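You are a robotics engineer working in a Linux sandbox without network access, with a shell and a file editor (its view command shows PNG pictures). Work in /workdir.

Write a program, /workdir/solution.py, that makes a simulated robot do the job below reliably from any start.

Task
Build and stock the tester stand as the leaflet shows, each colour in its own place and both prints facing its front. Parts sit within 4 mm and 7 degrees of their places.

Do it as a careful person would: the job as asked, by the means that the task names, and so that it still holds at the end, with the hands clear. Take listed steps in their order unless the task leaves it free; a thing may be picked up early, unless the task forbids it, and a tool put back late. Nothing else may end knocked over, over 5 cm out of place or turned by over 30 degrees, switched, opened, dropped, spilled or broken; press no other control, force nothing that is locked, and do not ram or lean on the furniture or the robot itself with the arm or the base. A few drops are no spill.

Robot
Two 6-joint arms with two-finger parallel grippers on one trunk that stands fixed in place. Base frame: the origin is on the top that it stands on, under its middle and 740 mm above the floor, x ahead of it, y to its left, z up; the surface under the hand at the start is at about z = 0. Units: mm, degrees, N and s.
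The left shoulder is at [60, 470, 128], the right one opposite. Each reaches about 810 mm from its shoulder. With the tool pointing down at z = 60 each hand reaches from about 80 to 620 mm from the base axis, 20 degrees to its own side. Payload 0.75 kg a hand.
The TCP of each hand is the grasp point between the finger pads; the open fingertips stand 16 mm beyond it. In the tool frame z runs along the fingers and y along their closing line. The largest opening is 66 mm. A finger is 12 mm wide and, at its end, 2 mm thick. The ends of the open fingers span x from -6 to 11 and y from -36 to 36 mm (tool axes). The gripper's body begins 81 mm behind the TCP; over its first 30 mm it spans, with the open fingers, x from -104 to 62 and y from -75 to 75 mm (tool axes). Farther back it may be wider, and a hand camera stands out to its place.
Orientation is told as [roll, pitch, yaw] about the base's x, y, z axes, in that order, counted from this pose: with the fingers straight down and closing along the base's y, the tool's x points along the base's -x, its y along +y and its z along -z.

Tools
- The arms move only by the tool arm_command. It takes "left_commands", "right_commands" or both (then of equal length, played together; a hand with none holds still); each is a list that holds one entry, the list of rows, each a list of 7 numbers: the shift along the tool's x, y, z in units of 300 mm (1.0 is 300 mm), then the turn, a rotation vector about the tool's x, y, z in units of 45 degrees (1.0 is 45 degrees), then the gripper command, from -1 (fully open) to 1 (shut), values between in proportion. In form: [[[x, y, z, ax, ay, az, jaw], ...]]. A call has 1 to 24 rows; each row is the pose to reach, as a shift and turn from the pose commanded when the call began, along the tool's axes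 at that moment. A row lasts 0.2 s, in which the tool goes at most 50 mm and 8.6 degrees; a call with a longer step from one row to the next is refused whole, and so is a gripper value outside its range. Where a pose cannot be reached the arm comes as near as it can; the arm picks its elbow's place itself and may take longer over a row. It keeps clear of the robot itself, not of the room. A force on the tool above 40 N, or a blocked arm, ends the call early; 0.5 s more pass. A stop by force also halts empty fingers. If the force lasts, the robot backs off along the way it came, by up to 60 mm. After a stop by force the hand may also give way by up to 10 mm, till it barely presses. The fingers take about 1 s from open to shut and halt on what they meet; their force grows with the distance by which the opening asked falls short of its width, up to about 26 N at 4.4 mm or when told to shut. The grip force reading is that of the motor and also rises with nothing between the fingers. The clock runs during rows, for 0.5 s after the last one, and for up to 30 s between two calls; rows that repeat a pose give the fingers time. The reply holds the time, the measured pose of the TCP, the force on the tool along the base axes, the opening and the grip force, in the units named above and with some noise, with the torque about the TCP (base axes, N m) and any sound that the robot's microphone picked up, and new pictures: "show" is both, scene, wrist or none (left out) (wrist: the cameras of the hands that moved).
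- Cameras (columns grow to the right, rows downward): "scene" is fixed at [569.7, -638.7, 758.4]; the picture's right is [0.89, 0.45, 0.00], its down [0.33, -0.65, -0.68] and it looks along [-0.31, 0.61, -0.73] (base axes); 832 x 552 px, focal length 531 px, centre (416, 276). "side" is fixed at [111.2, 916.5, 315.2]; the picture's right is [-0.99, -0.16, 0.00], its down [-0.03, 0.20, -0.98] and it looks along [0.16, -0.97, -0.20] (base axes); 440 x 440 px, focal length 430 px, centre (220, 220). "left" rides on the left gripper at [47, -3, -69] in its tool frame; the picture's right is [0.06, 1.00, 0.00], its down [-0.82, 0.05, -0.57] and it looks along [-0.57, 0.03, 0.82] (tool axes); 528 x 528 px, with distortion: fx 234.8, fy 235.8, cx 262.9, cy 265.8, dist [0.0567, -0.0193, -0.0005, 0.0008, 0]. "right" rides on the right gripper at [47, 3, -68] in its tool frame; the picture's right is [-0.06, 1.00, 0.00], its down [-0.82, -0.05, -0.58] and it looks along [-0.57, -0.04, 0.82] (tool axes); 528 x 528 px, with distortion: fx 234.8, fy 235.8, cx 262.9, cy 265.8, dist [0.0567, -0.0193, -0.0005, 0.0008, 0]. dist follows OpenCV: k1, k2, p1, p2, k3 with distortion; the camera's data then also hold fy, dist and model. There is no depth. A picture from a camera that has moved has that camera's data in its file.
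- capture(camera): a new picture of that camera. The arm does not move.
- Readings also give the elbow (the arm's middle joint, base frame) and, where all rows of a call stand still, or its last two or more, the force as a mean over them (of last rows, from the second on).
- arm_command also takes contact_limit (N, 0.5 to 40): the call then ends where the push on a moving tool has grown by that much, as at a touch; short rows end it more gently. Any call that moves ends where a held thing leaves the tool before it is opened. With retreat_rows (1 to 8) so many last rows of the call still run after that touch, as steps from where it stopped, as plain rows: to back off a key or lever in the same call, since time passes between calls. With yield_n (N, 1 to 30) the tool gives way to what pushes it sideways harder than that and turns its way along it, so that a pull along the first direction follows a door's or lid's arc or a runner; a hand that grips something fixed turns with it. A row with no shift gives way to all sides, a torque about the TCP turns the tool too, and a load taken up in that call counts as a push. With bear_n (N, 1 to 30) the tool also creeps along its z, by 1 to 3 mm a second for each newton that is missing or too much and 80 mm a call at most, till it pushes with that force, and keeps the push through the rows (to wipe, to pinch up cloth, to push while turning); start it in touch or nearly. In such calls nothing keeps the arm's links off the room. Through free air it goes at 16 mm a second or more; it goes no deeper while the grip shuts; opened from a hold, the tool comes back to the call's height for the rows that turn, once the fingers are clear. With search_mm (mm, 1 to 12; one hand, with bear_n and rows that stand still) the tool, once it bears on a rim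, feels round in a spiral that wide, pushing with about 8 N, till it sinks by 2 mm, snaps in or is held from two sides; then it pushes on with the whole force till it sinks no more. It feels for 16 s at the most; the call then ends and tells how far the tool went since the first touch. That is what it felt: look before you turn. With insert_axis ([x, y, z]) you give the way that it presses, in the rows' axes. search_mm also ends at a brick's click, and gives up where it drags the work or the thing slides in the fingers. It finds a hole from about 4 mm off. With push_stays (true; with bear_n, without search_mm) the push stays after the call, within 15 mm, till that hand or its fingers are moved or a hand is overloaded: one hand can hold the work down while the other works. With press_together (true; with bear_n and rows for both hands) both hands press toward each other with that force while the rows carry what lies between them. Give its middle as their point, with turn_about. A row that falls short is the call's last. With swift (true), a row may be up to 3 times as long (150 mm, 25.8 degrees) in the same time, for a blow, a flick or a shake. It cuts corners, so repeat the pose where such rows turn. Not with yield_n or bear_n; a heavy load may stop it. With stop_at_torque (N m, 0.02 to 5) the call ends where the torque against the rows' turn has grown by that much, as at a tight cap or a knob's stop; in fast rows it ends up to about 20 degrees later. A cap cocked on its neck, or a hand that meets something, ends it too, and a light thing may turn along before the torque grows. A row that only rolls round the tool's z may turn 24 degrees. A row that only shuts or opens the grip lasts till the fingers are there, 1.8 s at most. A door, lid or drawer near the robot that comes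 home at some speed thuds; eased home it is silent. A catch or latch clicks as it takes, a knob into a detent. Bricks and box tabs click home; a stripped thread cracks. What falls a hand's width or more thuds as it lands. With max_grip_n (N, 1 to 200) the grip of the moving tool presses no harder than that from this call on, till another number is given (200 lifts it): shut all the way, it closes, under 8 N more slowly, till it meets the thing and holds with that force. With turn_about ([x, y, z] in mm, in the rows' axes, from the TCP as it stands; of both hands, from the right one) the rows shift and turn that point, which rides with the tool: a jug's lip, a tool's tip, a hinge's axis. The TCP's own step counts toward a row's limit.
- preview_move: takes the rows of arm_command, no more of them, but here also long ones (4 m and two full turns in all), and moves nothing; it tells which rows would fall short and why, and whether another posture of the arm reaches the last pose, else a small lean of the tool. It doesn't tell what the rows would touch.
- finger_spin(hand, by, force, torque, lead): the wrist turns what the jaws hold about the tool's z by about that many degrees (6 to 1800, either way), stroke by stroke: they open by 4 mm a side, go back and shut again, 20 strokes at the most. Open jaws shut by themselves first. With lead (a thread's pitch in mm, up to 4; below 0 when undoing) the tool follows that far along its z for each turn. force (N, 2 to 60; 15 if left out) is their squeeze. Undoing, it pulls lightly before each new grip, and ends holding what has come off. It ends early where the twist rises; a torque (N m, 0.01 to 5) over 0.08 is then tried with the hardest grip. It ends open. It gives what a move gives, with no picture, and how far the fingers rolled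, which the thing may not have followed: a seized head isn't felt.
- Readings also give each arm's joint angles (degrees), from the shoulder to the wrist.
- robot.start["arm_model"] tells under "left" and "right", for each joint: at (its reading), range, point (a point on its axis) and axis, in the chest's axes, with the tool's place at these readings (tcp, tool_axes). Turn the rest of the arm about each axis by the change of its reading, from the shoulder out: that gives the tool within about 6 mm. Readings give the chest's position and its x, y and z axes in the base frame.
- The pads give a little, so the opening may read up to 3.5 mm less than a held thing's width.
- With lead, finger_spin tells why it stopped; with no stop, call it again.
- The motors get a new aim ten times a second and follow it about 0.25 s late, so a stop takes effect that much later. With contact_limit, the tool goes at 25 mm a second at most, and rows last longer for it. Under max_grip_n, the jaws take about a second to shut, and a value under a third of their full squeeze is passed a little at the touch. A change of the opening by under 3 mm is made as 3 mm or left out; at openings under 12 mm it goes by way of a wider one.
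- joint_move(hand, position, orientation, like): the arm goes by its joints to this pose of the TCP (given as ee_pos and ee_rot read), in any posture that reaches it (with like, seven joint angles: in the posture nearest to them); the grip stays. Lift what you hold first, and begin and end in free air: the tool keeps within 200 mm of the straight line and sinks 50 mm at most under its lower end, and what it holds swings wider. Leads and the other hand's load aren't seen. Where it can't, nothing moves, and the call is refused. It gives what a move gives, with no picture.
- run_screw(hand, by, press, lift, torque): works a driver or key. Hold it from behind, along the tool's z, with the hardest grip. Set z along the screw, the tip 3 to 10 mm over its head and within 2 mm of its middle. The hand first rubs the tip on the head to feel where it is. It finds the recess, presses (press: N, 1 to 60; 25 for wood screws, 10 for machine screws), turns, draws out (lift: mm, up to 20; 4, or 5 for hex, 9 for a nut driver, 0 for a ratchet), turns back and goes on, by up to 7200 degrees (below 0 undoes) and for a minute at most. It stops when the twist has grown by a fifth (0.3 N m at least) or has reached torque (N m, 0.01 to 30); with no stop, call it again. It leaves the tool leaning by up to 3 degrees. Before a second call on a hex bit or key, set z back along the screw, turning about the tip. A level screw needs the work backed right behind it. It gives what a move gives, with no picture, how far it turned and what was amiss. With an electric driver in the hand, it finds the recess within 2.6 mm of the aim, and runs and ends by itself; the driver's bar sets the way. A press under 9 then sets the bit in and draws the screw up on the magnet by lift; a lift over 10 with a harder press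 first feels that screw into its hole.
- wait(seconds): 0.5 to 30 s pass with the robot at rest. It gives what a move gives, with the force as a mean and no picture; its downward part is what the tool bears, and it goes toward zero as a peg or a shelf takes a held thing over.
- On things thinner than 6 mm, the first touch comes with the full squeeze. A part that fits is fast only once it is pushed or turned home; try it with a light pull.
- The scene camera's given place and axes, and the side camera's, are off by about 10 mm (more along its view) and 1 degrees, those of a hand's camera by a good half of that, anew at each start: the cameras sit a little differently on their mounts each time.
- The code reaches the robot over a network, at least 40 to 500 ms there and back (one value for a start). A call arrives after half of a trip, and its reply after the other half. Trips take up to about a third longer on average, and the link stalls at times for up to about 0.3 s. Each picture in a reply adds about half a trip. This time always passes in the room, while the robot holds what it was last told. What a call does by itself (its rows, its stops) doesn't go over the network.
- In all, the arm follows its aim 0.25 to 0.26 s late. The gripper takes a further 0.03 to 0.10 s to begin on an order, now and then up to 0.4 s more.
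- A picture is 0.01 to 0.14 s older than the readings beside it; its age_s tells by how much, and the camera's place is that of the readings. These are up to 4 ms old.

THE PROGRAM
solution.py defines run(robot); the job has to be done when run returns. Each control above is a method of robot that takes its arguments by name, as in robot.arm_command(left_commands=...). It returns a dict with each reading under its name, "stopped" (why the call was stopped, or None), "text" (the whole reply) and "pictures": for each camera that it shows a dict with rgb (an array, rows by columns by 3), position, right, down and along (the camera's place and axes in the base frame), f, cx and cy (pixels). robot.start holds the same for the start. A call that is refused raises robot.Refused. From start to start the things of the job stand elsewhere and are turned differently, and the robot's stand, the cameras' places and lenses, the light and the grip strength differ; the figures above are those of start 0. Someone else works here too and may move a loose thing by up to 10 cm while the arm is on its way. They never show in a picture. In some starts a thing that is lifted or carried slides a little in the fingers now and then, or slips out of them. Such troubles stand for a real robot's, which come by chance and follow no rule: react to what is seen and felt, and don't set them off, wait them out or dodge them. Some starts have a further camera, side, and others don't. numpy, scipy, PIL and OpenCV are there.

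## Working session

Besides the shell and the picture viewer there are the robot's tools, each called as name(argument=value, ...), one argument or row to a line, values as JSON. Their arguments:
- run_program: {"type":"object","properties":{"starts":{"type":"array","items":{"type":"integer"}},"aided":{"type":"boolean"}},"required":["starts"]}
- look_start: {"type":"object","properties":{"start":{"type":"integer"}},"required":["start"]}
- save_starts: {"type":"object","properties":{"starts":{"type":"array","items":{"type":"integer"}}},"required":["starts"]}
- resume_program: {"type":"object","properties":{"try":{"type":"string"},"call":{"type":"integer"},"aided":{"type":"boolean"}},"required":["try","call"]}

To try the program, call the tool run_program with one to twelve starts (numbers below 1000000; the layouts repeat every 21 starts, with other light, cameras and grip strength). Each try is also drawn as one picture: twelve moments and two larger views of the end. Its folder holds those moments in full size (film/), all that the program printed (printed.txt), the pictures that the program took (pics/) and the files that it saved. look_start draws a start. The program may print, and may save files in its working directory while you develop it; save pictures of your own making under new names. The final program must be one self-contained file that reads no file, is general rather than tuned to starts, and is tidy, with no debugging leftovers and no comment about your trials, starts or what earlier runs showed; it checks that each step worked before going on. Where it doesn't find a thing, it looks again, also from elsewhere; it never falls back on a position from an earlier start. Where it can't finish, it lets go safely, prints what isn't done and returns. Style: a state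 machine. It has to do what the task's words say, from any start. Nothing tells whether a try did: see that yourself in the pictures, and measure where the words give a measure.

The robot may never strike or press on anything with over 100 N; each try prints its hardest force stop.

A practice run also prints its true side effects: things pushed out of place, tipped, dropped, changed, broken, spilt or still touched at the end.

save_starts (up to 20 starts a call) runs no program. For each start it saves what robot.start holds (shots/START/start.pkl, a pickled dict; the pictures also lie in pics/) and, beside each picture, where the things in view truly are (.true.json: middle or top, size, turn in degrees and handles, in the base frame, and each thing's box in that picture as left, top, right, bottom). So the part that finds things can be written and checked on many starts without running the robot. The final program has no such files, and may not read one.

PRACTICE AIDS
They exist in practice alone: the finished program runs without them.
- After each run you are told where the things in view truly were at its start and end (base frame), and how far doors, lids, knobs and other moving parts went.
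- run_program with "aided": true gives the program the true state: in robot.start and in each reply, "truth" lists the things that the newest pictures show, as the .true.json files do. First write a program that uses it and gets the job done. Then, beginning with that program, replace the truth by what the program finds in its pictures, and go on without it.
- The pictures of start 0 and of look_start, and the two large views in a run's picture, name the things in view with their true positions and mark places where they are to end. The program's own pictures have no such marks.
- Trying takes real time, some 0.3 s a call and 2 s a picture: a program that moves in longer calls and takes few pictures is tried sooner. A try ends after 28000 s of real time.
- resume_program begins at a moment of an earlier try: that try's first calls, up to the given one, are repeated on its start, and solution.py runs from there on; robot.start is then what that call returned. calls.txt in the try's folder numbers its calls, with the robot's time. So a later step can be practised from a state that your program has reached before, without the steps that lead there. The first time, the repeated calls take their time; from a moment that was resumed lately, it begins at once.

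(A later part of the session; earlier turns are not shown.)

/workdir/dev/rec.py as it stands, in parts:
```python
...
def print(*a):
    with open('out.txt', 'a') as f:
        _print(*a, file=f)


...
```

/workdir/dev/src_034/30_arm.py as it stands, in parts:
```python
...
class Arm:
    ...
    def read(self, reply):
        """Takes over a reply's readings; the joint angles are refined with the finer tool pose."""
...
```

```bash
cd /workdir && cat dev/src/50_parts.py
```

```text
# ---------------------------------------------------------------- the kit
# Plinth frame: origin under its middle, x along the lipstick row, -y toward its front.
# Every part has its origin in the middle of its underside and the plinth's axes when it is in its place.

PLINTH_TOP = 22.0
ROW_Y, HEADER_Y, STRIP_Y, POT_Y, PANEL_X = 18.0, 64.0, -68.0, -38.0, 104.0
LIPSTICK_X, POT_X = np.arange(6) * 31 - 77.5, np.array([-68.0, 0, 68])
SLOT_FLOOR, STRIP_FLOOR, DECK_LEVEL, LIPSTICK_FLOOR, POT_FLOOR = 6.0, 12.0, 62.0, 17.0, 16.0
PLINTH_BLOCK = block(232, 154, 0, PLINTH_TOP)

PLINTH_RIM = rim_edges(0, 0, 232, 154, PLINTH_TOP, WHITE, is_hole=False)
PLINTH_SLOTS = np.vstack([rim_edges(0, y, 171, 4.6, PLINTH_TOP - 1.3, WHITE) for y in (HEADER_Y, STRIP_Y)]
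                         + [rim_edges(x, ROW_Y, 6.6, 56.8, PLINTH_TOP - 1.3, WHITE) for x in (-PANEL_X, PANEL_X)])
PLINTH_POCKETS = np.vstack([rim_edges(x, ROW_Y, 21.8, 21.8, PLINTH_TOP - 1.3, WHITE, 0.3) for x in LIPSTICK_X]
                           + [circle_edges(x, POT_Y, 20.8, PLINTH_TOP - 1.3, WHITE, 0.3) for x in POT_X])
DECK_HOLES = np.vstack([rim_edges(x, 0, 20.2, 20.2, 4.7, RED, 0.6) for x in LIPSTICK_X]
                       + [rim_edges(x, 0, 7.2, 21.2, 4.7, RED, 0.6) for x in (-PANEL_X, PANEL_X)])

# Rack frame: origin under its middle, x from the side panels toward the header card.
RACK_BLOCK = block(220, 195, 0, 16)
RACK_PLACES = {"first side panel": planar(-70.5, -40, -90, 4), "second side panel": planar(-70.5, 40, -90, 4),
               "front strip": planar(19.5, 0, -90, 4), "header card": planar(94.5, 0, -90, 4)}
REST_HEIGHT = 14.0
REST_SOLIDS = [block(136, 12, -14, 0), block(12, 80, -14, 0, -62), block(12, 80, -14, 0, 62)]

# Leaflet frame: origin at the middle of its foot, x away from the reader.
LEAFLET_SOLIDS = [block(50, 424, 0, 326, 23).at(turn(y=35)), block(130, 424, 0, 100, 135)]
LEAFLET_PAGE = shift(z=2.5) @ turn(y=35) @ turn(z=-90) @ turn(x=90)
PLAN_ON_LEAFLET = LEAFLET_PAGE @ shift(134.5, 42.8) @ np.diag([0.457, 0.433, 1, 1])


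def level_outline(solid, eye, contrast):
    edges = box_edges(solid, eye, contrast)
    return edges[edges[:, 5] == 0]


def plinth_outline(eye):
    return level_outline(PLINTH_BLOCK, eye, (-0.5, 0, 0.8))


def plinth_edges(eye):
    rim = PLINTH_RIM.copy()
    rim[wall_slant(rim, eye) > 0, 12] = 0.3
    holes = np.vstack([PLINTH_SLOTS, PLINTH_POCKETS])
    slant = wall_slant(holes, eye)
    return np.vstack([rim, holes[(slant > -0.9) & (slant < np.where(holes[:, 12] < 1, 0.25, 0.7))]])


def rack_edges(eye):
    return level_outline(RACK_BLOCK, eye, BLUISH)


def leaflet_edges(eye):
    """The leaflet's foot, and the plinth, deck and pots in its view from above."""
    foot = placed_edges(line_edge((-210, 0, 0), (210, 0, 0), (0, 1, 0), WHITE), LEAFLET_PAGE)
    plan = [rim_edges(0, 0, 232, 154, 0, DARK, is_hole=False), rim_edges(0, ROW_Y, 232, 56, 0, RED, is_hole=False),
            *(circle_edges(x, POT_Y, 22, 0, DARK, is_hole=False) for x in POT_X)]
    plan = placed_edges(np.vstack(plan), PLAN_ON_LEAFLET)
    plan[:, 3:6] /= norm(plan[:, 3:6])[:, None]
    return np.vstack([foot, plan])


def pinch(point, azimuth, tilt):
    """The tool's pose on a part that it pinches at this point."""
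    return shift(*point) @ attitudes([azimuth], [tilt])[0] @ shift(*-PINCH)


def skimming(grip, level):
    """The grip, raised or lowered till the fingertips just clear this level."""
    tips = apply(grip, [(x, 0, FINGER_SECTIONS[-1, 0]) for x in FINGER_SECTIONS[-1, 1:3]])
    return shift(z=level + 1 - tips[:, 2].min()) @ grip


def tilt_cost(tilt):
    """Small tilts are best, and those that turn the camera toward the part's side."""
    return (abs(tilt + 5) / 20) ** 2 * (2 if tilt > 0 else 1)


class Hold:
    """One way to pinch a part: the tool's poses on it, each with a cost, and the width between the pads.

    The margin is the room beside each pad when the fingers come, the slack when they leave.
    A shallow hold takes a flat part from what it lies on, with the fingertips down on that.
    """

    def __init__(self, width, margin, slack, choices, is_shallow=False):
        self.width, self.is_shallow = width, is_shallow
        self.taking, self.leaving = width + 2 * margin, width + 2 * slack
        self.grips, self.costs = (np.array(column) for column in zip(*choices))

    @functools.cache
    def turned(self, angle):
        """For each grip, the index of the grip that it becomes when the part is turned by this angle."""
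        return abs((turn(z=angle) @ self.grips)[:, None] - self.grips).sum((2, 3)).argmin(1)


class Kind:
    """What all parts of one sort have in common."""

    solids, symmetries, holds = (), (0,), ()
    # How deep the part sinks into its place.
    depth = PLINTH_TOP - SLOT_FLOOR
    # How far above its place it may seem to stop, by the arm's readings, and still be let go.
    shortfall = 8.0
    # How near to the middle of its opening it is brought, along its x, y and z.
    tolerance = (0.6, 0.6, 2.0)
    # By how much it may have pivoted between the pads when it has met something.
    pivots = (3, 6, 12, 18)
    # Where it is held for a look at its opening, if it hides that from the camera when it is right above it.
    aside = None

    @property
    def blinds(self):
        """The pieces that block a view."""
        return self.solids

    def skin(self):
        return np.vstack([solid.surface(14) for solid in self.solids])

    def edges(self, eye, colour):
        raise NotImplementedError

    def sway(self, eye):
        """How much the part's sideways offset counts in a picture of the hand from this eye."""
        return 0.5

    def is_telling(self, eyes):
        """Whether a view from these places can tell that the part is in its seat."""
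        return np.ones(eyes.shape[:-1], bool)

    def entering(self, grips):
        """How the part is tilted as it enters its place, for each of these grips."""
        return np.eye(4)

    def seatings(self):
        """The ways in which the part may have come to rest at its place: each a pose there, with its covariance."""
        poses = [shift(z=height) for height in (0, 5, 10)]
        if self.solids[0].half[:2].max() > 25:
            poses += [self.cocked(side, self.depth) for side in (-1, 1)]
        return [(offset, spread((0.8, 0.8, 3.0), (1.5, 1.5, 2))) for offset in poses]

    def cocked(self, side, rise):
        """The part turned about the end of its underside on this side, so that the other end is up by the rise."""
        half = self.solids[0].half[:2]
        end = side * np.eye(3)[half.argmax()]
        return shift(*end * half.max()) @ turn(*np.cross(UP, end) * rise / (2 * half.max()) / DEG) @ shift(*-end * half.max())


class Panel(Kind):
    solids, symmetries = (block(6, 56, 0, 56), block(6, 20, 56, 68)), (0, 180)
    holds = (Hold(6, 6, 4, [(pinch((0, 0, 40), azimuth, tilt), tilt_cost(tilt))
                            for azimuth in (90, -90) for tilt in range(-60, 41, 10)]),
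             Hold(56, 5, 5, [(shift(z=28) @ turn(y=side) @ turn(z=spin) @ skimming(pinch((x, 0, 0), 0, tilt), -3),
                              30 + abs(x) + tilt_cost(tilt) / 4)
                             for side in (90, -90) for spin in (0, 90, 180, 270) for x in ((-19, 19) if spin % 180 else (0,))
                             for tilt in ((-20, 0, 20) if x else (-40, -33, -25, -10, 10, 25, 33, 40))], is_shallow=True))

    def sway(self, eye):
        return 0.0

    def is_telling(self, eyes):
        return abs(eyes[..., 0]) > 0.25 * norm(eyes)

    def edges(self, eye, colour):
        body = box_edges(self.solids[0], eye, DARK, bevel=0.4, creases=0.8, step=2.5, is_glossy=True)
        tab = box_edges(self.solids[1], eye, DARK, bevel=1.0, creases=0.3, step=2.5, is_glossy=True)
        body = body[~self.solids[1].hides(eye, body[:, :3], 0.8)]
        tab = tab[(tab[:, 2] > 58) & ((tab[:, 2] > 66) | ~self.solids[0].hides(eye, 3 * tab[:, :3] - 2 * eye, 0.8))]
        tab[self.solids[0].hides(eye, 3 * tab[:, :3] - 2 * eye), 9:13] = (*ANY, 0.3)
        edges = np.vstack([body, tab])
        edges[abs(edges[:, 3]) > 0.9, 12] *= 2.5
        return edges


class Deck(Kind):
    solids, symmetries, depth = (block(232, 56, 0, 6),), (0, 180), 12.0
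    blinds = (*(block(232, 18, 0, 6, 0, y) for y in (-19, 19)), *(block(28, 20, 0, 6, x) for x in (-102, 102)),
              *(block(10, 20, 0, 6, x) for x in LIPSTICK_X[1:] - 15.5))
    holds = (Hold(56, 5, 5, [(pinch((x, 0, -5), azimuth, tilt), abs(x) / 8 + tilt_cost(tilt))
                             for azimuth in (0, 180) for x in (0, -18, 18, -36, 36) for tilt in range(-40, 31, 10)]),
             Hold(10.8, 4, 3, [(skimming(pinch((x, 0, 3), azimuth, tilt), 0), 20 + abs(x) / 4 + abs(tilt) / 3)
                               for azimuth in (90, -90) for x in (0, -31, 31) for tilt in range(-30, 31, 10)], is_shallow=True))

    def edges(self, eye, colour):
        holes = DECK_HOLES.copy()
        slant = wall_slant(holes, eye)
        holes[slant > 0, 2] = 1.3
        return np.vstack([box_edges(self.solids[0], eye, RED, bevel=0.6), holes[abs(slant) < 0.9]])


class Lipstick(Kind):
    solids, symmetries = (block(19, 19, 0, 74),), (0, 90, 180, 270)
    depth = DECK_LEVEL + 6 - LIPSTICK_FLOOR
    holds = (Hold(19, 5, 2, [(pinch((0, 0, z), azimuth, tilt), cost + tilt_cost(tilt))
                             for azimuth in symmetries for z, cost in ((59, 0), (63, 3))
                             for tilt in (-80, -70, -60, -50, -40, -30, -20, -10, 0, 15, 30, 45, 55)]),
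             Hold(19, 5, 4, [(shift(z=z) @ turn(z=side) @ turn(y=90) @ pinch((0, 0, -1), azimuth, tilt), 20 + abs(z - 37) / 5 + tilt_cost(tilt))
                             for side in symmetries for azimuth in (0, 180) for z in (37, 15, 59) for tilt in (-25, 0, 20)]))

    def edges(self, eye, colour):
        edges = box_edges(block(18.6, 18.6, 0, 73.8), eye, ANY, bevel=1.8, creases=1.0, step=2)
        edges[edges[:, 5] != 0, 12] *= 0.5
        edges[(edges[:, 2] < 17) & (edges[:, 12] > 0.4), 9:12] = DARK
        edges[(edges[:, 2] < 2) & (edges[:, 5] == 0), 12] = 0.4
        band = rim_edges(0, 0, 19, 19, 18, DARK, 1.5, step=2)
        band = band[(band[:, 6:9] * (eye - band[:, :3])).sum(1) > 0.1 * norm(eye)]
        band[:, 6:9] = -UP
        return np.vstack([edges, band])


class Pot(Kind):
    solids, symmetries = (block(40, 40, 0, 28, is_round=True),), range(0, 360, 15)
    depth, shortfall, pivots = PLINTH_TOP - POT_FLOOR, 3.0, ()
    holds = (Hold(40, 5, 2.5, [(pinch((0, 0, 15), azimuth, tilt), tilt_cost(tilt))
                               for azimuth in symmetries for tilt in range(-50, 31, 10)]),
             Hold(40, 5, 5, [(pinch((0, 0, 15), azimuth, side * tilt), 20 + abs(tilt - 90) / 10)
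                             for azimuth in symmetries for side in (-1, 1) for tilt in (45, 70, 90, 110, 135)]))
    CONTRASTS = dict(green=(-0.8, 0.7, 0), yellow=(0.35, 0.4, -0.85), blue=(-0.7, 0, 0.7))

    def edges(self, eye, colour):
        lid = self.CONTRASTS[colour]
        top, seam, foot = (circle_edges(0, 0, radius, z, contrast, is_hole=False, count=60)
                           for radius, z, contrast in ((19.7, 27.3, lid), (19.9, 15.7, lid), (19.5, 0.7, WHITE)))
        is_near = (seam[:, 6:9] * (eye - seam[:, :3])).sum(1) < 0
        if eye[2] - 28 > 0.55 * norm(eye[:2]):
            return np.where(is_near[:, None], seam, top)
        # Seen from its side, the jar shows as well as the lid.
        top[:, 6:9], seam[:, 6:9], foot[:, 6:9] = -UP, UP, UP
        if eye[2] < -0.55 * norm(eye[:2]):
            foot[:, 6:9] = -foot[:, :3] / 19.5 * [1, 1, 0]
        bearing, opening = np.arctan2(eye[1], eye[0]), np.arccos(min(20 / norm(eye[:2]), 1))
        radials = [np.array([np.cos(bearing + side * opening), np.sin(bearing + side * opening), 0]) for side in (-1, 1)]
        flanks = [line_edge(19.8 * radial + low * UP, 19.8 * radial + high * UP, -radial, contrast, 2.0)
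                  for radial in radials for low, high, contrast in ((0, 14, WHITE), (15, 28, lid))] if opening else []
        return np.vstack([top[is_near == (eye[2] < 28)], seam[is_near], foot[is_near == (eye[2] > 0)], *flanks])


class Card(Kind):
    """A white board whose print is on its -y face. It goes in with the corner next to the grip first."""

    shortfall, tolerance, pivots = 4.5, (1.8, 0.6, 2.0), np.arange(1.5, 13, 1.5)
    RISE = 11.5

    def __init__(self, height, bite, floor, aside=None):
        self.height, self.depth, self.aside = height, PLINTH_TOP - floor, aside
        self.solids = (block(170, 4, 0, height),)
        choices = [(pinch((x, 0, height - bite), azimuth, tilt), abs(x) / 25 + tilt_cost(tilt))
                   for azimuth in (0, 180) for x in (0, -34, 34, -50, 50, -60, 60) for tilt in range(-50, 41, 10)]
        if height > 100:
            # Where the foot of a tall card is shows only to a camera beyond one of its ends.
            choices = [(grip, cost + 6 * (abs(apply(grip, CAMERA)[0]) < 100)) for grip, cost in choices]
        self.holds = (Hold(4, 6, 4, choices),)

    def sway(self, eye):
        return float(abs(eye[0]) > 98)

    def is_telling(self, eyes):
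        return eyes[..., 1] < -0.15 * norm(eyes)

    def entering(self, grips):
        return np.where(grips[..., :1, 3:] > 0, self.cocked(1, self.RISE), self.cocked(-1, self.RISE))

    def seatings(self):
        astray = [shift(x=-side * overhang) @ self.cocked(side, self.depth) for side in (-1, 1) for overhang in (2, 7, 13)]
        astray += [shift(x, 0, self.depth) for x in (-5, 5)]
        return [(np.eye(4), spread((0.8, 0.5, 0.8), (1.5, 0.4, 0.3)))] + [(offset, spread((3, 0.5, 1), (1.5, 1, 0.3))) for offset in astray]

    def edges(self, eye, colour):
        edges = box_edges(self.solids[0], eye, BRIGHT, creases=1.0, step=7.0)
        is_kept, is_short, (x, y, z) = edges[:, 9:12].any(1), abs(edges[:, 4]) > 0.5, edges[:, :3].T
        if eye[1] > 25:
            # Its back may lie in shadow.
            return without_contrast(edges[is_kept])
        if eye[1] < -25:
            edges[:, 12] = 0.3
        else:
            # Seen edge-on, only its ends tell where the card is within its own plane.
            edges[is_short & is_kept & (z > 1), 9:12] = (-0.3, 0.2, 0.7)
            edges[(z > self.height - 1) & (is_short | (x * np.sign(eye[0]) < -60)), 12] = 8.0
            if abs(eye[0]) > 98:
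                is_kept |= is_short
                edges[is_short, 12] = 8.0
                edges[x * np.sign(eye[0]) > 84, 9:12] = ANY
        on_print = (y < 0) & ~is_short & (eye[1] < -2)
        inward = (self.solids[0].place[:3, 3] - edges[on_print, :3]) * [1, 0, 1] * (1 - abs(edges[on_print, 3:6]))
        edges[on_print, 6:9], edges[on_print, 9:12] = inward / norm(inward)[:, None], RED
        edges[on_print, 12] = np.maximum(edges[on_print, 12], 1)
        return edges[on_print | is_kept]


PANEL, DECK, LIPSTICK, POT = Panel(), Deck(), Lipstick(), Pot()
HEADER, STRIP = Card(135, 20, SLOT_FLOOR), Card(36, 14, STRIP_FLOOR, aside=(0, 14, 12))
RACK_KINDS = dict(zip(RACK_PLACES, (PANEL, PANEL, STRIP, HEADER)))


class Part:
    """One part of the kit. Its place is in the base frame, None while it is lost.

    Its seat is where it belongs and its socket where it sits now, if it does, both in the plinth's frame.
    Its home is its place in the rack, if it comes from there.
    """

    def __init__(self, name, kind, place=None, colour=None, seat=None):
        self.name, self.kind, self.place, self.colour, self.seat = name, kind, place, colour, seat
        self.socket = self.home = self.last_seen = None
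        self.setbacks = 0

    @property
    def is_seated(self):
        return self.socket is not None and norm(self.socket[:3, 3] - self.seat[:3, 3]) < 6

    def solids(self, place=None):
        place = self.place if place is None else place
        return [] if place is None else [solid.at(place) for solid in self.kind.solids]

    def edges(self, eye):
        return self.kind.edges(eye, self.colour)


def kit(lipstick_colours, pot_colours):
    """The parts in the order of the leaflet's steps."""
    return [Part("first side panel", PANEL, seat=shift(-PANEL_X, ROW_Y, SLOT_FLOOR)),
            Part("second side panel", PANEL, seat=shift(PANEL_X, ROW_Y, SLOT_FLOOR)),
            Part("lipstick deck", DECK, seat=shift(0, ROW_Y, DECK_LEVEL)),
            *(Part(colour + " lipstick", LIPSTICK, colour=colour, seat=shift(x, ROW_Y, LIPSTICK_FLOOR))
              for colour, x in zip(lipstick_colours, LIPSTICK_X)),
            *(Part(colour + " balm pot", POT, colour=colour, seat=shift(x, POT_Y, POT_FLOOR)) for colour, x in zip(pot_colours, POT_X)),
            Part("header card", HEADER, seat=shift(0, HEADER_Y, SLOT_FLOOR)),
            Part("front strip", STRIP, seat=shift(0, STRIP_Y, STRIP_FLOOR))]


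def group_edges(eye, base_edges, members, shown):
    """The edges of a base and of the shown parts on it that the parts, given with their poses on it, leave in sight."""
    groups = [(None, base_edges)] + [(part, placed_edges(part.edges(apply(inv(place), eye)), place))
                                     for part, place in members if part.kind in shown]
    return np.vstack([edges[in_sight(eye, edges[:, :3], [solid for part, place in members if part is not owner
                                                         for solid in part.solids(place)])] for owner, edges in groups])
```

```bash
cd /workdir && for d in runs/0{1,2,3}*_start*; do [ -f $d/out.txt ] && ! grep -q staged $d/out.txt && grep -H -E "left the tool|slipped|dropped" $d/out.txt | cut -c1-150; done; ls runs | wc -l; cat dev/src/30_arm.py
```

```text
runs/019_start7/out.txt:carry: the right arm was stopped: stopped in row 4 (right hand): the held thing left the tool; the commanded pose is now the m
runs/020_start22/out.txt:carry: the left arm was stopped: stopped in row 5 (left hand): the held thing left the tool; the commanded pose is now the me
runs/020_start28/out.txt:carry: the right arm was stopped: stopped in row 4 (right hand): the held thing left the tool; the commanded pose is now the 
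runs/020_start28/out.txt:carry: the left arm was stopped: stopped in row 5 (left hand): the held thing left the tool; the commanded pose is now the me
runs/024_start104/out.txt:carry: the right arm was stopped: stopped in row 5 (right hand): the held thing left the tool; the commanded pose is now the
runs/033_start133/out.txt:grasp: the right arm was stopped: stopped in row 7 (right hand): the held thing left the tool; the commanded pose is now the
146

# ---------------------------------------------------------------- one arm

class Arm:
    """Moves one soft arm. Poses are true ones: the calibration stands between them and the readings."""

    OPEN = 66.0
    # By how much an aim has to lead each joint: against its load, and against its friction, which grows with the load.
    SAG = np.array([0, -1.0, -0.8, 0, 0, 0]) * DEG
    FRICTION = np.array([0.10, 0.16, 0.33, 0.20, 0.17, 0.12]) * DEG
    LOAD_FRICTION = np.array([0, 0.5, 0, 0, 0, 0]) * DEG
    # The calibration: joint offsets, joint sag under load, the camera's mount and the arm's stand.
    CALIBRATION_SPREAD = np.r_[np.array([1.5, 2, 2, 3, 3, 3]) * DEG, np.full(4, DEG),
                               0.4, 0.3, 0.6, np.full(3, 0.4 * DEG), 2.0, 2.0, 2.0, np.full(2, 0.3 * DEG)]

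    def __init__(self, robot, name):
        self.robot, self.name = robot, name
        start = robot.start
        self.chain = Chain(start["arm_model"][name], np.round(start["chest position"]))
        self.calibration = np.zeros(len(self.CALIBRATION_SPREAD))
        self.rough_mount = inv(self._read_pose(start)) @ camera_pose(start["pictures"][name])
        self.read(start)
        self.aim = self.q.copy()
        self.bias = np.zeros(6)
        self.opening = self.OPEN
        self.held = self.grip = self.width = None

    def _read_pose(self, reply):
        rotation = Rotation.from_euler("xyz", reply[self.name + "_ee_rot"], degrees=True).as_matrix()
        return pose(rotation @ TOOL_DOWN, reply[self.name + "_ee_pos"])

    def read(self, reply):
        """Takes over a reply's readings; the joint angles are refined with the finer tool pose."""
        q = self.chain.angles(reply[self.name + "_joint angles"])
        tool, told = self.chain.forward(q), self._read_pose(reply)
        error = np.r_[told[:3, 3] - tool[:3, 3], untwist(told @ inv(tool))[3:]]
        weights = 1 / np.array([0.15] * 3 + [0.04 * DEG] * 3)
        system = np.vstack([self.chain.jacobian(q, tool[:3, 3]) * weights[:, None], np.eye(6) / (0.04 * DEG)])
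        self.q = q + np.linalg.lstsq(system, np.r_[error * weights, np.zeros(6)], rcond=None)[0]
        self.reply = reply
        self.gap = reply[self.name + "_finger_gap"]
        self.force = np.array(reply[self.name + "_contact_force"])

    def joint_errors(self, q, calibration=None):
        calibration = self.calibration if calibration is None else calibration
        return calibration[:6] + np.r_[0, calibration[6:10], 0] * self.chain.load(q)

    def mount(self, calibration=None):
        calibration = self.calibration if calibration is None else calibration
        return twist(calibration[10:16]) @ self.rough_mount

    def stand(self, calibration=None):
        calibration = self.calibration if calibration is None else calibration
        return shift(*self.chain.shoulder) @ twist(np.r_[calibration[16:], 0]) @ shift(*-self.chain.shoulder)

    def tool(self, q=None, calibration=None):
        q = self.q if q is None else q
        return self.stand(calibration) @ self.chain.forward(q + self.joint_errors(q, calibration))

    def joints(self, tool):
        """The readings at which the tool truly has these poses."""
        true = self.chain.inverse(inv(self.stand()) @ tool)
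        return true - self.joint_errors(true - self.joint_errors(true))

    def reaches(self, tool):
        true = self.chain.inverse(inv(self.stand()) @ tool)
        return self.chain.workable(true) & self.chain.workable(true - self.joint_errors(true))

    def friction(self, q):
        return self.FRICTION + self.LOAD_FRICTION * abs(self.chain.load(q))

    def aim_for(self, q, heading=0.0):
        """The aims under which the joints come to rest at these readings when they arrive with this heading."""
        return q + self.bias + self.SAG * self.chain.load(q) + heading * self.friction(q)

    def holds(self):
        return self.held is not None and self.gap > 0.8 * self.width - 2

    def held_place(self):
        return self.tool() @ inv(self.grip)

    def play(self, aims, **options):
        """Sends one row for each set of joint aims."""
        jaw = float(np.clip(1 - 2 * self.opening / self.OPEN, -1, 1))
        for first in range(0, len(aims), 24):
            part = np.array(aims[first:first + 24])
            steps = untwist(inv(self.chain.forward(self.aim)) @ self.chain.forward(part))
            rows = [(step / np.repeat([300, 45 * DEG], 3)).tolist() + [jaw] for step in steps]
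            self.read(self.robot.arm_command(**{self.name + "_commands": [rows]}, **options))
            self.aim = part[-1]
            if self.reply["stopped"]:
                self.aim = self.q.copy()
                raise Setback("the %s arm was stopped: %s" % (self.name, self.reply["stopped"]))
        if self.held is not None and not self.holds():
            raise Setback("the %s has left the fingers" % self.held.name)

    def take_control(self):
        """Tells the arm its present pose outright, so that the aims of later rows are known exactly."""
        tool = self.chain.forward(self.q)
        orientation = Rotation.from_matrix(tool[:3, :3] @ TOOL_DOWN).as_euler("xyz", degrees=True)
        self.aim = self.q.copy()
        self.read(self.robot.joint_move(hand=self.name, position=tool[:3, 3].tolist(), orientation=orientation.tolist()))

    def _rows_between(self, start, end, speed):
        """Joint aims from start to end, no farther apart than a row allows."""
        poses = self.chain.forward(np.linspace(start, end, 9))
        steps = untwist(inv(poses[:-1]) @ poses[1:])
        count = 8 * max(norm(steps[:, :3]).max() / speed, norm(steps[:, 3:]).max() / (7.5 * DEG))
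        return list(np.linspace(start, end, int(count) + 2)[1:])

    def _ease_to(self, aim, rows=4):
        self.play(list(np.linspace(self.aim, aim, max(rows, len(self._rows_between(self.aim, aim, 10))) + 1)[1:]) + [aim] * 2)

    def _learn_bias(self, heading):
        self.bias += 0.3 * abs(heading) * np.clip(self.aim - self.aim_for(self.q, heading), -0.3 * DEG, 0.3 * DEG)

    def follow(self, path, speed=35.0, rest=3, is_free=True):
        """Runs through joint waypoints, leading each joint by its friction."""
        aims, last, heading = [self.aim], self.q, np.zeros(6)
        for waypoint in path:
            is_moving = abs(waypoint - last) > 0.05 * DEG
            heading = np.where(is_moving, np.sign(waypoint - last), heading)
            aims += self._rows_between(aims[-1], self.aim_for(waypoint, heading), speed)
            last = waypoint
        before = self.q
        self.play(aims[1:] + aims[-1:] * rest)
        if is_free:
            self._learn_bias(heading * ((self.q - before) * heading > 0.4 * DEG))

    def glide(self, goal, step=7.0, **options):
        """Takes the tool along the straight line to this pose."""
        start = self.tool()
        way = untwist(inv(start) @ goal)
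        shares = np.linspace(0, 1, int(max(norm(way[:3]) / step, norm(way[3:]) / (3 * DEG))) + 2)[1:]
        self.follow(self.joints(np.array([start @ twist(share * way) for share in shares])), **options)

    def error(self, goal, point):
        """How far a point of the tool frame, and the tool's turn, are from the goal."""
        tool = self.tool()
        return np.r_[apply(goal, point) - apply(tool, point), untwist(goal @ inv(tool))[3:]]

    def settle(self, goal, point, mm, degrees, rounds, frame=np.eye(4)):
        """Nudges the joints till the point and the tool's turn are near the goal, with tolerances along the frame's axes.

        Returns the error that is left, in tolerances.
        """
        scale = np.kron(np.eye(2), frame[:3, :3].T) / np.r_[mm, np.full(3, degrees * DEG)][:, None]
        for done in range(rounds + 1):
            error = scale @ self.error(goal, point)
            worst = max(norm(error[:2]), abs(error[2]), norm(error[3:]))
            if worst < 1 + 0.6 * done / rounds or done == rounds:
                return worst
            system = scale @ self.chain.jacobian(self.q + self.joint_errors(self.q), apply(self.tool(), point))
            friction, lead = self.friction(self.q), self.aim - self.aim_for(self.q)
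            step = sparse_step(system, error, friction)
            pushing = np.sign(step) * np.maximum(friction, lead * np.sign(step))
            resting = np.clip(lead, -0.6 * friction, 0.6 * friction)
            before = self.q
            self._ease_to(self.aim_for(self.q) + np.where(step == 0, resting, step + pushing))
            self._learn_bias(np.sign(step) * ((self.q - before) * np.sign(step) > 0.12 * DEG))

    def touch_down(self, goal):
        """Lowers the tool by small steps to this pose and a little beyond, but only till it bears on something."""
        unloaded = self.force[2]
        for height in np.arange(self.tool()[2, 3] - goal[2, 3] - 1, -6, -1.0):
            self.follow([self.joints(shift(z=height) @ goal)], rest=1, is_free=False)
            if self.force[2] - unloaded > 7:
                break
        self.relax()

    def relax(self):
        """Stops pushing against whatever the hand touches."""
        self._ease_to(self.aim_for(self.q), 2)

    def raised_by_shoulder(self, q, point, height):
        """The joint readings after the shoulder alone has raised a point of the tool frame."""
        return q + np.eye(6)[1] * height / self.chain.jacobian(q, apply(self.chain.forward(q), point))[2, 1]

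    def lower_by_shoulder(self, point, depth):
        """Lowers a point of the tool frame while friction holds all other joints still, which keeps it on a sure arc."""
        resting = np.clip((self.aim - self.aim_for(self.q)) / self.friction(self.q), -0.3, 0.3)
        resting[1] = 1
        self._ease_to(self.aim_for(self.raised_by_shoulder(self.q, point, -depth), resting), 5)

    def set_opening(self, opening, rows=5):
        self.opening = opening
        self.play([self.aim] * rows)

    def look(self):
        """Lets the arm come to rest and takes a picture with its camera."""
        self.play([self.aim] * 3, show="wrist")
        return View(self.reply["pictures"][self.name], self)


def sparse_step(system, error, effort):
    """The joint step that best removes the error while it moves as few sticky joints as it can."""
    best, least = None, np.inf
    for chosen in itertools.product((False, True), repeat=6):
        chosen = np.array(chosen)
        if chosen.any():
            step = np.zeros(6)
            step[chosen] = np.linalg.lstsq(system[:, chosen], error, rcond=None)[0]
            scatter = (system[:, chosen] * (0.2 * effort[chosen] + 0.02 * DEG)) ** 2
            cost = ((system @ step - error) ** 2).sum() + 0.3 * scatter.sum()
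            if cost < least:
                best, least = step, cost
    return best
```

```bash
cd /workdir && cat dev/src/*.py > /tmp/all.py && python -m pyflakes /tmp/all.py 2>&1 | head; python - <<'E'
import ast,re,collections
s=open('/tmp/all.py').read();t=ast.parse(s)
defs=set()
for n in ast.walk(t):
    if isinstance(n,(ast.FunctionDef,ast.ClassDef)): defs.add(n.name)
    if isinstance(n,ast.Name) and isinstance(n.ctx,ast.Store): defs.add(n.id)
    if isinstance(n,ast.Attribute) and isinstance(n.ctx,ast.Store): defs.add(n.attr)
    if isinstance(n,ast.arg): defs.add(n.arg)
    if isinstance(n,ast.alias): defs.add((n.asname or n.name))
uses=collections.Counter()
for n in ast.walk(t):
    if isinstance(n,ast.Name) and isinstance(n.ctx,ast.Load): uses[n.id]+=1
    if isinstance(n,ast.Attribute) and isinstance(n.ctx,ast.Load): uses[n.attr]+=1
print(sorted(d for d in defs if not uses[d]))
# unused locals / args per function
for f in ast.walk(t):
    if isinstance(f,ast.FunctionDef):
        st={n.id for n in ast.walk(f) if isinstance(n,ast.Name) and isinstance(n.ctx,ast.Store)}|{a.arg for a in f.args.args}
        ld={n.id for n in ast.walk(f) if isinstance(n,ast.Name) and isinstance(n.ctx,ast.Load)}
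        u=st-ld-{'self','_'}
        if u: print(f.name,u)
L=s.splitlines()
for w in (100,110,120,130,140): print(w,sum(len(l)>w for l in L))
E
head -30 dev/src/10_geometry.py
```

```text
python3.13: No module named pyflakes
['_', '__init__', 'align', 'approach', 'carry', 'choose', 'finish', 'grasp', 'insert', 'inspect', 'put_aside', 'read_leaflet', 'recover', 'release', 'search', 'survey', 'verify']
leaflet_edges {'eye'}
edges {'eye', 'colour'}
sway {'eye'}
entering {'grips'}
sway {'eye'}
edges {'colour'}
edges {'colour'}
edges {'colour'}
edges {'colour'}
100 301
110 160
120 73
130 15
140 4
import enum
import functools
import itertools

import cv2
import numpy as np
from scipy.ndimage import gaussian_filter, map_coordinates
from scipy.optimize import least_squares, linear_sum_assignment
from scipy.spatial.transform import Rotation

DEG = np.pi / 180
UP = np.array([0.0, 0.0, 1.0])
TOOL_DOWN = np.diag([-1.0, 1.0, -1.0])


class Setback(Exception):
    """A step did not work out; the state machine decides how to go on."""


# ---------------------------------------------------------------- geometry

def pose(rotation=None, position=(0, 0, 0)):
    result = np.eye(4)
    if rotation is not None:
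        result[:3, :3] = rotation
    result[:3, 3] = position
    return result


def shift(x=0.0, y=0.0, z=0.0):
```

```bash
cd /workdir && for f in dev/src/*.py; do awk -v f=$(basename $f .py) 'length>120 {print f":"NR": "$0}' $f; done | wc; which black ruff yapf autopep8; python -c "import black" ; python --version
```

```text
     73    1277   10341
Python 3.13.15which: no black in (/usr/local/sbin:/usr/local/bin:/usr/sbin:/usr/bin:/sbin:/bin)
which: no ruff in (/usr/local/sbin:/usr/local/bin:/usr/sbin:/usr/bin:/sbin:/bin)
which: no yapf in (/usr/local/sbin:/usr/local/bin:/usr/sbin:/usr/bin:/sbin:/bin)
which: no autopep8 in (/usr/local/sbin:/usr/local/bin:/usr/sbin:/usr/bin:/sbin:/bin)
Traceback (most recent call last):
  File "<string>", line 1, in <module>
    import black
ModuleNotFoundError: No module named 'black'
```

```bash
cd /workdir && for f in dev/src/*.py; do awk -v f=$(basename $f .py) 'length>120 {print substr(f,1,2)":"NR": "$0}' $f; done
```

```text
10:135:             nearest = np.clip(-way[:, :2] @ start[:2] / norm(way[:, :2]) ** 2, np.maximum(enter, 0), np.minimum(leave, 1))
20:37:         axes = np.stack([waist[..., 2], waist[..., 1], waist[..., 1], forearm[..., 0], rolled[..., 1], hand[..., 0]], -2)
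30:102:         self.read(self.robot.joint_move(hand=self.name, position=tool[:3, 3].tolist(), orientation=orientation.tolist()))
30:112:         self.play(list(np.linspace(self.aim, aim, max(rows, len(self._rows_between(self.aim, aim, 10))) + 1)[1:]) + [aim] * 2)
30:143:         """Nudges the joints till the point and the tool's turn are near the goal, with tolerances along the frame's axes.
30:180:         """Lowers a point of the tool frame while friction holds all other joints still, which keeps it on a sure arc."""
40:248:                  sum(found.in_view.sum() for found in finds), shares @ (strength / (strength + 3) * np.exp(-0.5 * misses ** 2)))
40:267:     shifts = np.stack(np.meshgrid(np.arange(-16, 17, 1.5), np.arange(-16, 17, 1.5), np.arange(-28, 29, 2)), -1).reshape(-1, 3)
45:69:     """Joint waypoints from one end to the other that keep clear: straight on, or by way of raised and drawn-in postures."""
45:88:         return [(0, end)] + [(abs(step) @ [1, 1, 2], via) for step, via in zip(steps[usable], q[usable]) if is_clear(end, via)]
50:149:         return shift(*end * half.max()) @ turn(*np.cross(UP, end) * rise / (2 * half.max()) / DEG) @ shift(*-end * half.max())
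50:158:                              for side in (90, -90) for spin in (0, 90, 180, 270) for x in ((-19, 19) if spin % 180 else (0,))
50:159:                              for tilt in ((-20, 0, 20) if x else (-40, -33, -25, -10, 10, 25, 33, 40))], is_shallow=True))
50:185:                                for azimuth in (90, -90) for x in (0, -31, 31) for tilt in range(-30, 31, 10)], is_shallow=True))
50:200:              Hold(19, 5, 4, [(shift(z=z) @ turn(z=side) @ turn(y=90) @ pinch((0, 0, -1), azimuth, tilt), 20 + abs(z - 37) / 5 + tilt_cost(tilt))
50:201:                              for side in symmetries for azimuth in (0, 180) for z in (37, 15, 59) for tilt in (-25, 0, 20)]))
50:235:         radials = [np.array([np.cos(bearing + side * opening), np.sin(bearing + side * opening), 0]) for side in (-1, 1)]
50:267:         astray = [shift(x=-side * overhang) @ self.cocked(side, self.depth) for side in (-1, 1) for overhang in (2, 7, 13)]
50:269:         return [(np.eye(4), spread((0.8, 0.5, 0.8), (1.5, 0.4, 0.3)))] + [(offset, spread((3, 0.5, 1), (1.5, 1, 0.3))) for offset in astray]
50:330:             *(Part(colour + " balm pot", POT, colour=colour, seat=shift(x, POT_Y, POT_FLOOR)) for colour, x in zip(pot_colours, POT_X)),
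60:9:     scores = np.array([cv2.filter2D(evidence.astype(np.float32), -1, inside(apply(turn(z=-yaw), around)).astype(np.float32),
60:41:         evidence = np.clip(np.minimum(np.log(ratio[..., 2] / ratio[..., 0]) - 0.25, ratio[..., 1] - 0.7) * 8, -1, 1) * valid
60:57:     """How the held part sits in the hand. It may have slid down, or turned round the pads at a touch; a card also by its weight."""
60:75:     return max([fit(slide, 0) for slide in (0, -3, 3, 6, 9, 12)] + [fit(0, side * pivot) for pivot in pivots for side in (-1, 1)], key=merit)
60:91:             groups.append((index, own, np.array([sightings[k][0].q for k in own]), seen, inv(np.linalg.cholesky(noise))))
60:105:     first = np.r_[np.concatenate([arm.calibration / Arm.CALIBRATION_SPREAD for arm in arms]), plinth[:2, 3], yaw_of(plinth)]
65:45:     ring = np.round(2 * radius / cell * np.array([(np.cos(a), np.sin(a)) for a in np.arange(12) * np.pi / 6])).astype(int)
65:66:     views = sorted(views, key=lambda view: -view.colours_at(corners)[1].mean() / norm(view.camera[:3, 3] - place[:3, 3]))
65:74:         return match_edges(view, view.camera, model, guess, leeway(view.camera, guess, mm, degrees, (1, 0.25)), reaches, occluders)
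65:80:     first = max((fit(view, guess, mm, degrees, reaches) for view in views[:2] for guess in guesses), key=lambda match: match.clarity)
65:111:         points = apply(place, [(x, -2, card.kind.height * share) for x in range(-70, 71, 20) for share in (0.6, 0.75, 0.9)])
65:113:         seen = [tints[valid, 1] for tints, valid in (view.tints_at(points, occluders) for view in facing) if valid.any()]
65:122:     return clearest(fit_standing(views, Part("deck", DECK).edges, [shift(z=REST_HEIGHT) @ guess], 6, 3, occluders, (12, 8, 5, 3, 2))
65:131:     return clearest(fit_standing(views, model, [guess @ planar(0, y, yaw) for y in (0, 14, -14)], 12, 5, occluders, (20, 12, 7, 4, 2))
65:145:     paper, paper_valid = view.tints_at(shifts + np.vstack([on_plan(along, (62, 75)), on_plan((-132, 132), (-50, 0, 20, 40)),
65:147:     scores = ((likeness(PRINT_TINT, 0.3)(bar) * bar_valid).mean(1) * (likeness(PAPER_TINT, 0.25)(paper) * paper_valid).mean(1))
65:150:     matches = [match_edges(view, view.camera, leaflet_edges, guess, leeway(view.camera, guess, 8, 3, (1, 0.25)), (6, 4, 3, 2, 2))
65:169:     return clearest(fit_standing(views, pot.edges, [guess], 5, 0.1, occluders) for guess in spots(evidence, grid, 20, 2, occluders))
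65:190:         place, clarity = fit_standing(views, lipstick.edges, [guess @ turn(z=yaw) for yaw in (0, 30, 60)], 5, 15, occluders)
67:9:         return [([block(19, 19, 0, 18)], darkness), ([block(19, 19, 20, 74)], likeness(LIPSTICK_TINTS[part.colour], 0.25))]
67:30:     return np.vstack([inside, outside]), np.r_[np.full(len(inside), 1 / len(inside)), np.full(len(outside), -1 / len(outside))]
67:47:         self.grid = np.array([ground_grid(*area, z, self.voxel) for z in np.arange(0, min(2 * self.size + 50, 170), self.voxel)])
67:58:             result = result * np.maximum(map_coordinates(evidence, np.moveaxis(voxels, 1, 0)[::-1], order=1) @ weights, 0.01)
67:79:         poses = about(self.zones[0][0][0].place[:3, 3], Rotation.from_euler("xyz", angles, degrees=True).as_matrix(), positions)
67:85:             if all(np.min([solid.distance(skin) for solid in kind.solids], 0).max() > 6 + self.size / 12 for skin in skins):
70:19:         self.fixtures = {"robot": POST + bases, "beyond": BEYOND, "unseen parts": UNSEEN_PARTS, "leaflet": UNSEEN_LEAFLET}
70:91:             tools = self.free(arm, viewpoints(arm, (x, y, 0), (340,), attitudes((-30, 0, 30), (0,), (-20, -10, 0, 10, 20))))
70:140:                 if len(views) < count and arm.held is None and arm.reaches(viewpoints(arm, target, distances, orientations)).any():
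70:150:         """Yields pictures of the part from aslant, where heights show; each from another side, the clearest side first."""
70:155:         tools = self.free(arm, viewpoints(arm, body.place[:3, 3], distances, attitudes(range(-180, 180, 30), (-45, -30, -10))))
80:20:     stations = np.array([tools, shift(z=rise) @ place @ part.kind.entering(grips) @ grips, shift(z=-4) @ tools, tools @ shift(z=-backing)])
80:28:         excess = [45 - q[..., 2].min(0), 35 - q[..., 4].min(0), abs(q[0, :, 5]) - 150, 3 * (q[0, :, 1] - 61), 6 * (5 - room)]
80:29:         costs[usable] = np.where(room > -0.6, ((np.maximum(0, excess) / 12) ** 2).sum(0) + (q[0, :, 3] / 45) ** 2, np.inf)
80:38:     """One trip of a part: how awkward it is, the arm, its hold and grip, and the goal; its socket if that is in the stand."""
80:56:     going = arm.joints(np.array([shift(z=lift_for(cell, part, start)) @ start @ grip, hover_pose(part.kind, transfer.goal, grip)]))
80:111:     # A lipstick or a pot that lies is better stood up first, since the hand that has picked it up sees little of the stand.
80:141:     matches = [match_edges(view, mount, arm.held.edges, inv(pads @ shift(x, 0, z) @ turn(y=pivot) @ shift(*-PINCH)), covariance, (6, 4, 3, 2))
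80:163:     hovers = cell.free(arm, np.array([shift(*spot[:3, 3] - foot + 25 * UP) @ tool for spot in free_spots(cell, part, foot)]), 5)
80:250:     """Whether the lipstick's colour shows there, since the deck's holes and its neighbours have edges much like its own."""
80:263:     if match.clarity < CLEAR or match.count < 16 or (part.kind is LIPSTICK and not shows_cap(view, part, match.place, occluders)):
90:26: SURVEY_SPOTS = dict(right=[(400, -130), (440, -270), (420, -420), (280, -400), (260, -250), (240, -90), (80, -110), (60, -270)],
90:192:         """The place of the lost part if it is near this spot. One that has fallen is looked at again from right above."""
90:231:             match = match_edges(view, view.camera, model, part.place, covariance, reaches, self.cell.obstacles(arm, (part,)))
90:253:         self.is_grip_sure = (part.place[2, 2] > 0.999 or isinstance(part.kind, Card)) and not self.transfer.hold.is_shallow
90:274:         hidden = [solid for part in cell.parts if part.socket is None and part is not arm.held for solid in part.solids()]
90:282:         costs = [leaving_costs(cell, arm, part, cell.plinth @ socket, arm.grip[None], transfer.hold)[0] for socket in sockets]
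90:304:             hover = arm.tool(arm.raised_by_shoulder(arm.joints(shift(z=part.kind.depth - 1) @ self.mouth @ arm.grip), foot, 8))
90:324:         match = match_edges(view, view.camera, deck.edges, plinth @ deck.socket, spread((1.0, 0.7, 0.5), (0.5, 0.3, 0.4)),
90:325:                             (6, 4, 3, 2, 2), [solid for part in self.cell.parts if part is not deck for solid in part.solids()])
90:327:         nominal = min((deck.seat @ turn(z=angle) for angle in DECK.symmetries), key=lambda seat: abs(seat - deck.socket).sum())
90:361:         if not self.read_seat(itertools.chain(cell.side_views(arm, part, 3), cell.side_views(cell.other(arm), part, 2)), socket):
90:414:         views = cell.views_around(apply(cell.plinth, (0, 0, 50)), 2, (260, 310), yaw_of(cell.plinth) + np.array([60, 120, 90, 20, 160]), (-40, -25))
90:418:                 self.check_seat(min(cell.arms, key=lambda arm: norm(arm.chain.shoulder - part.place[:3, 3])), part.socket)
```

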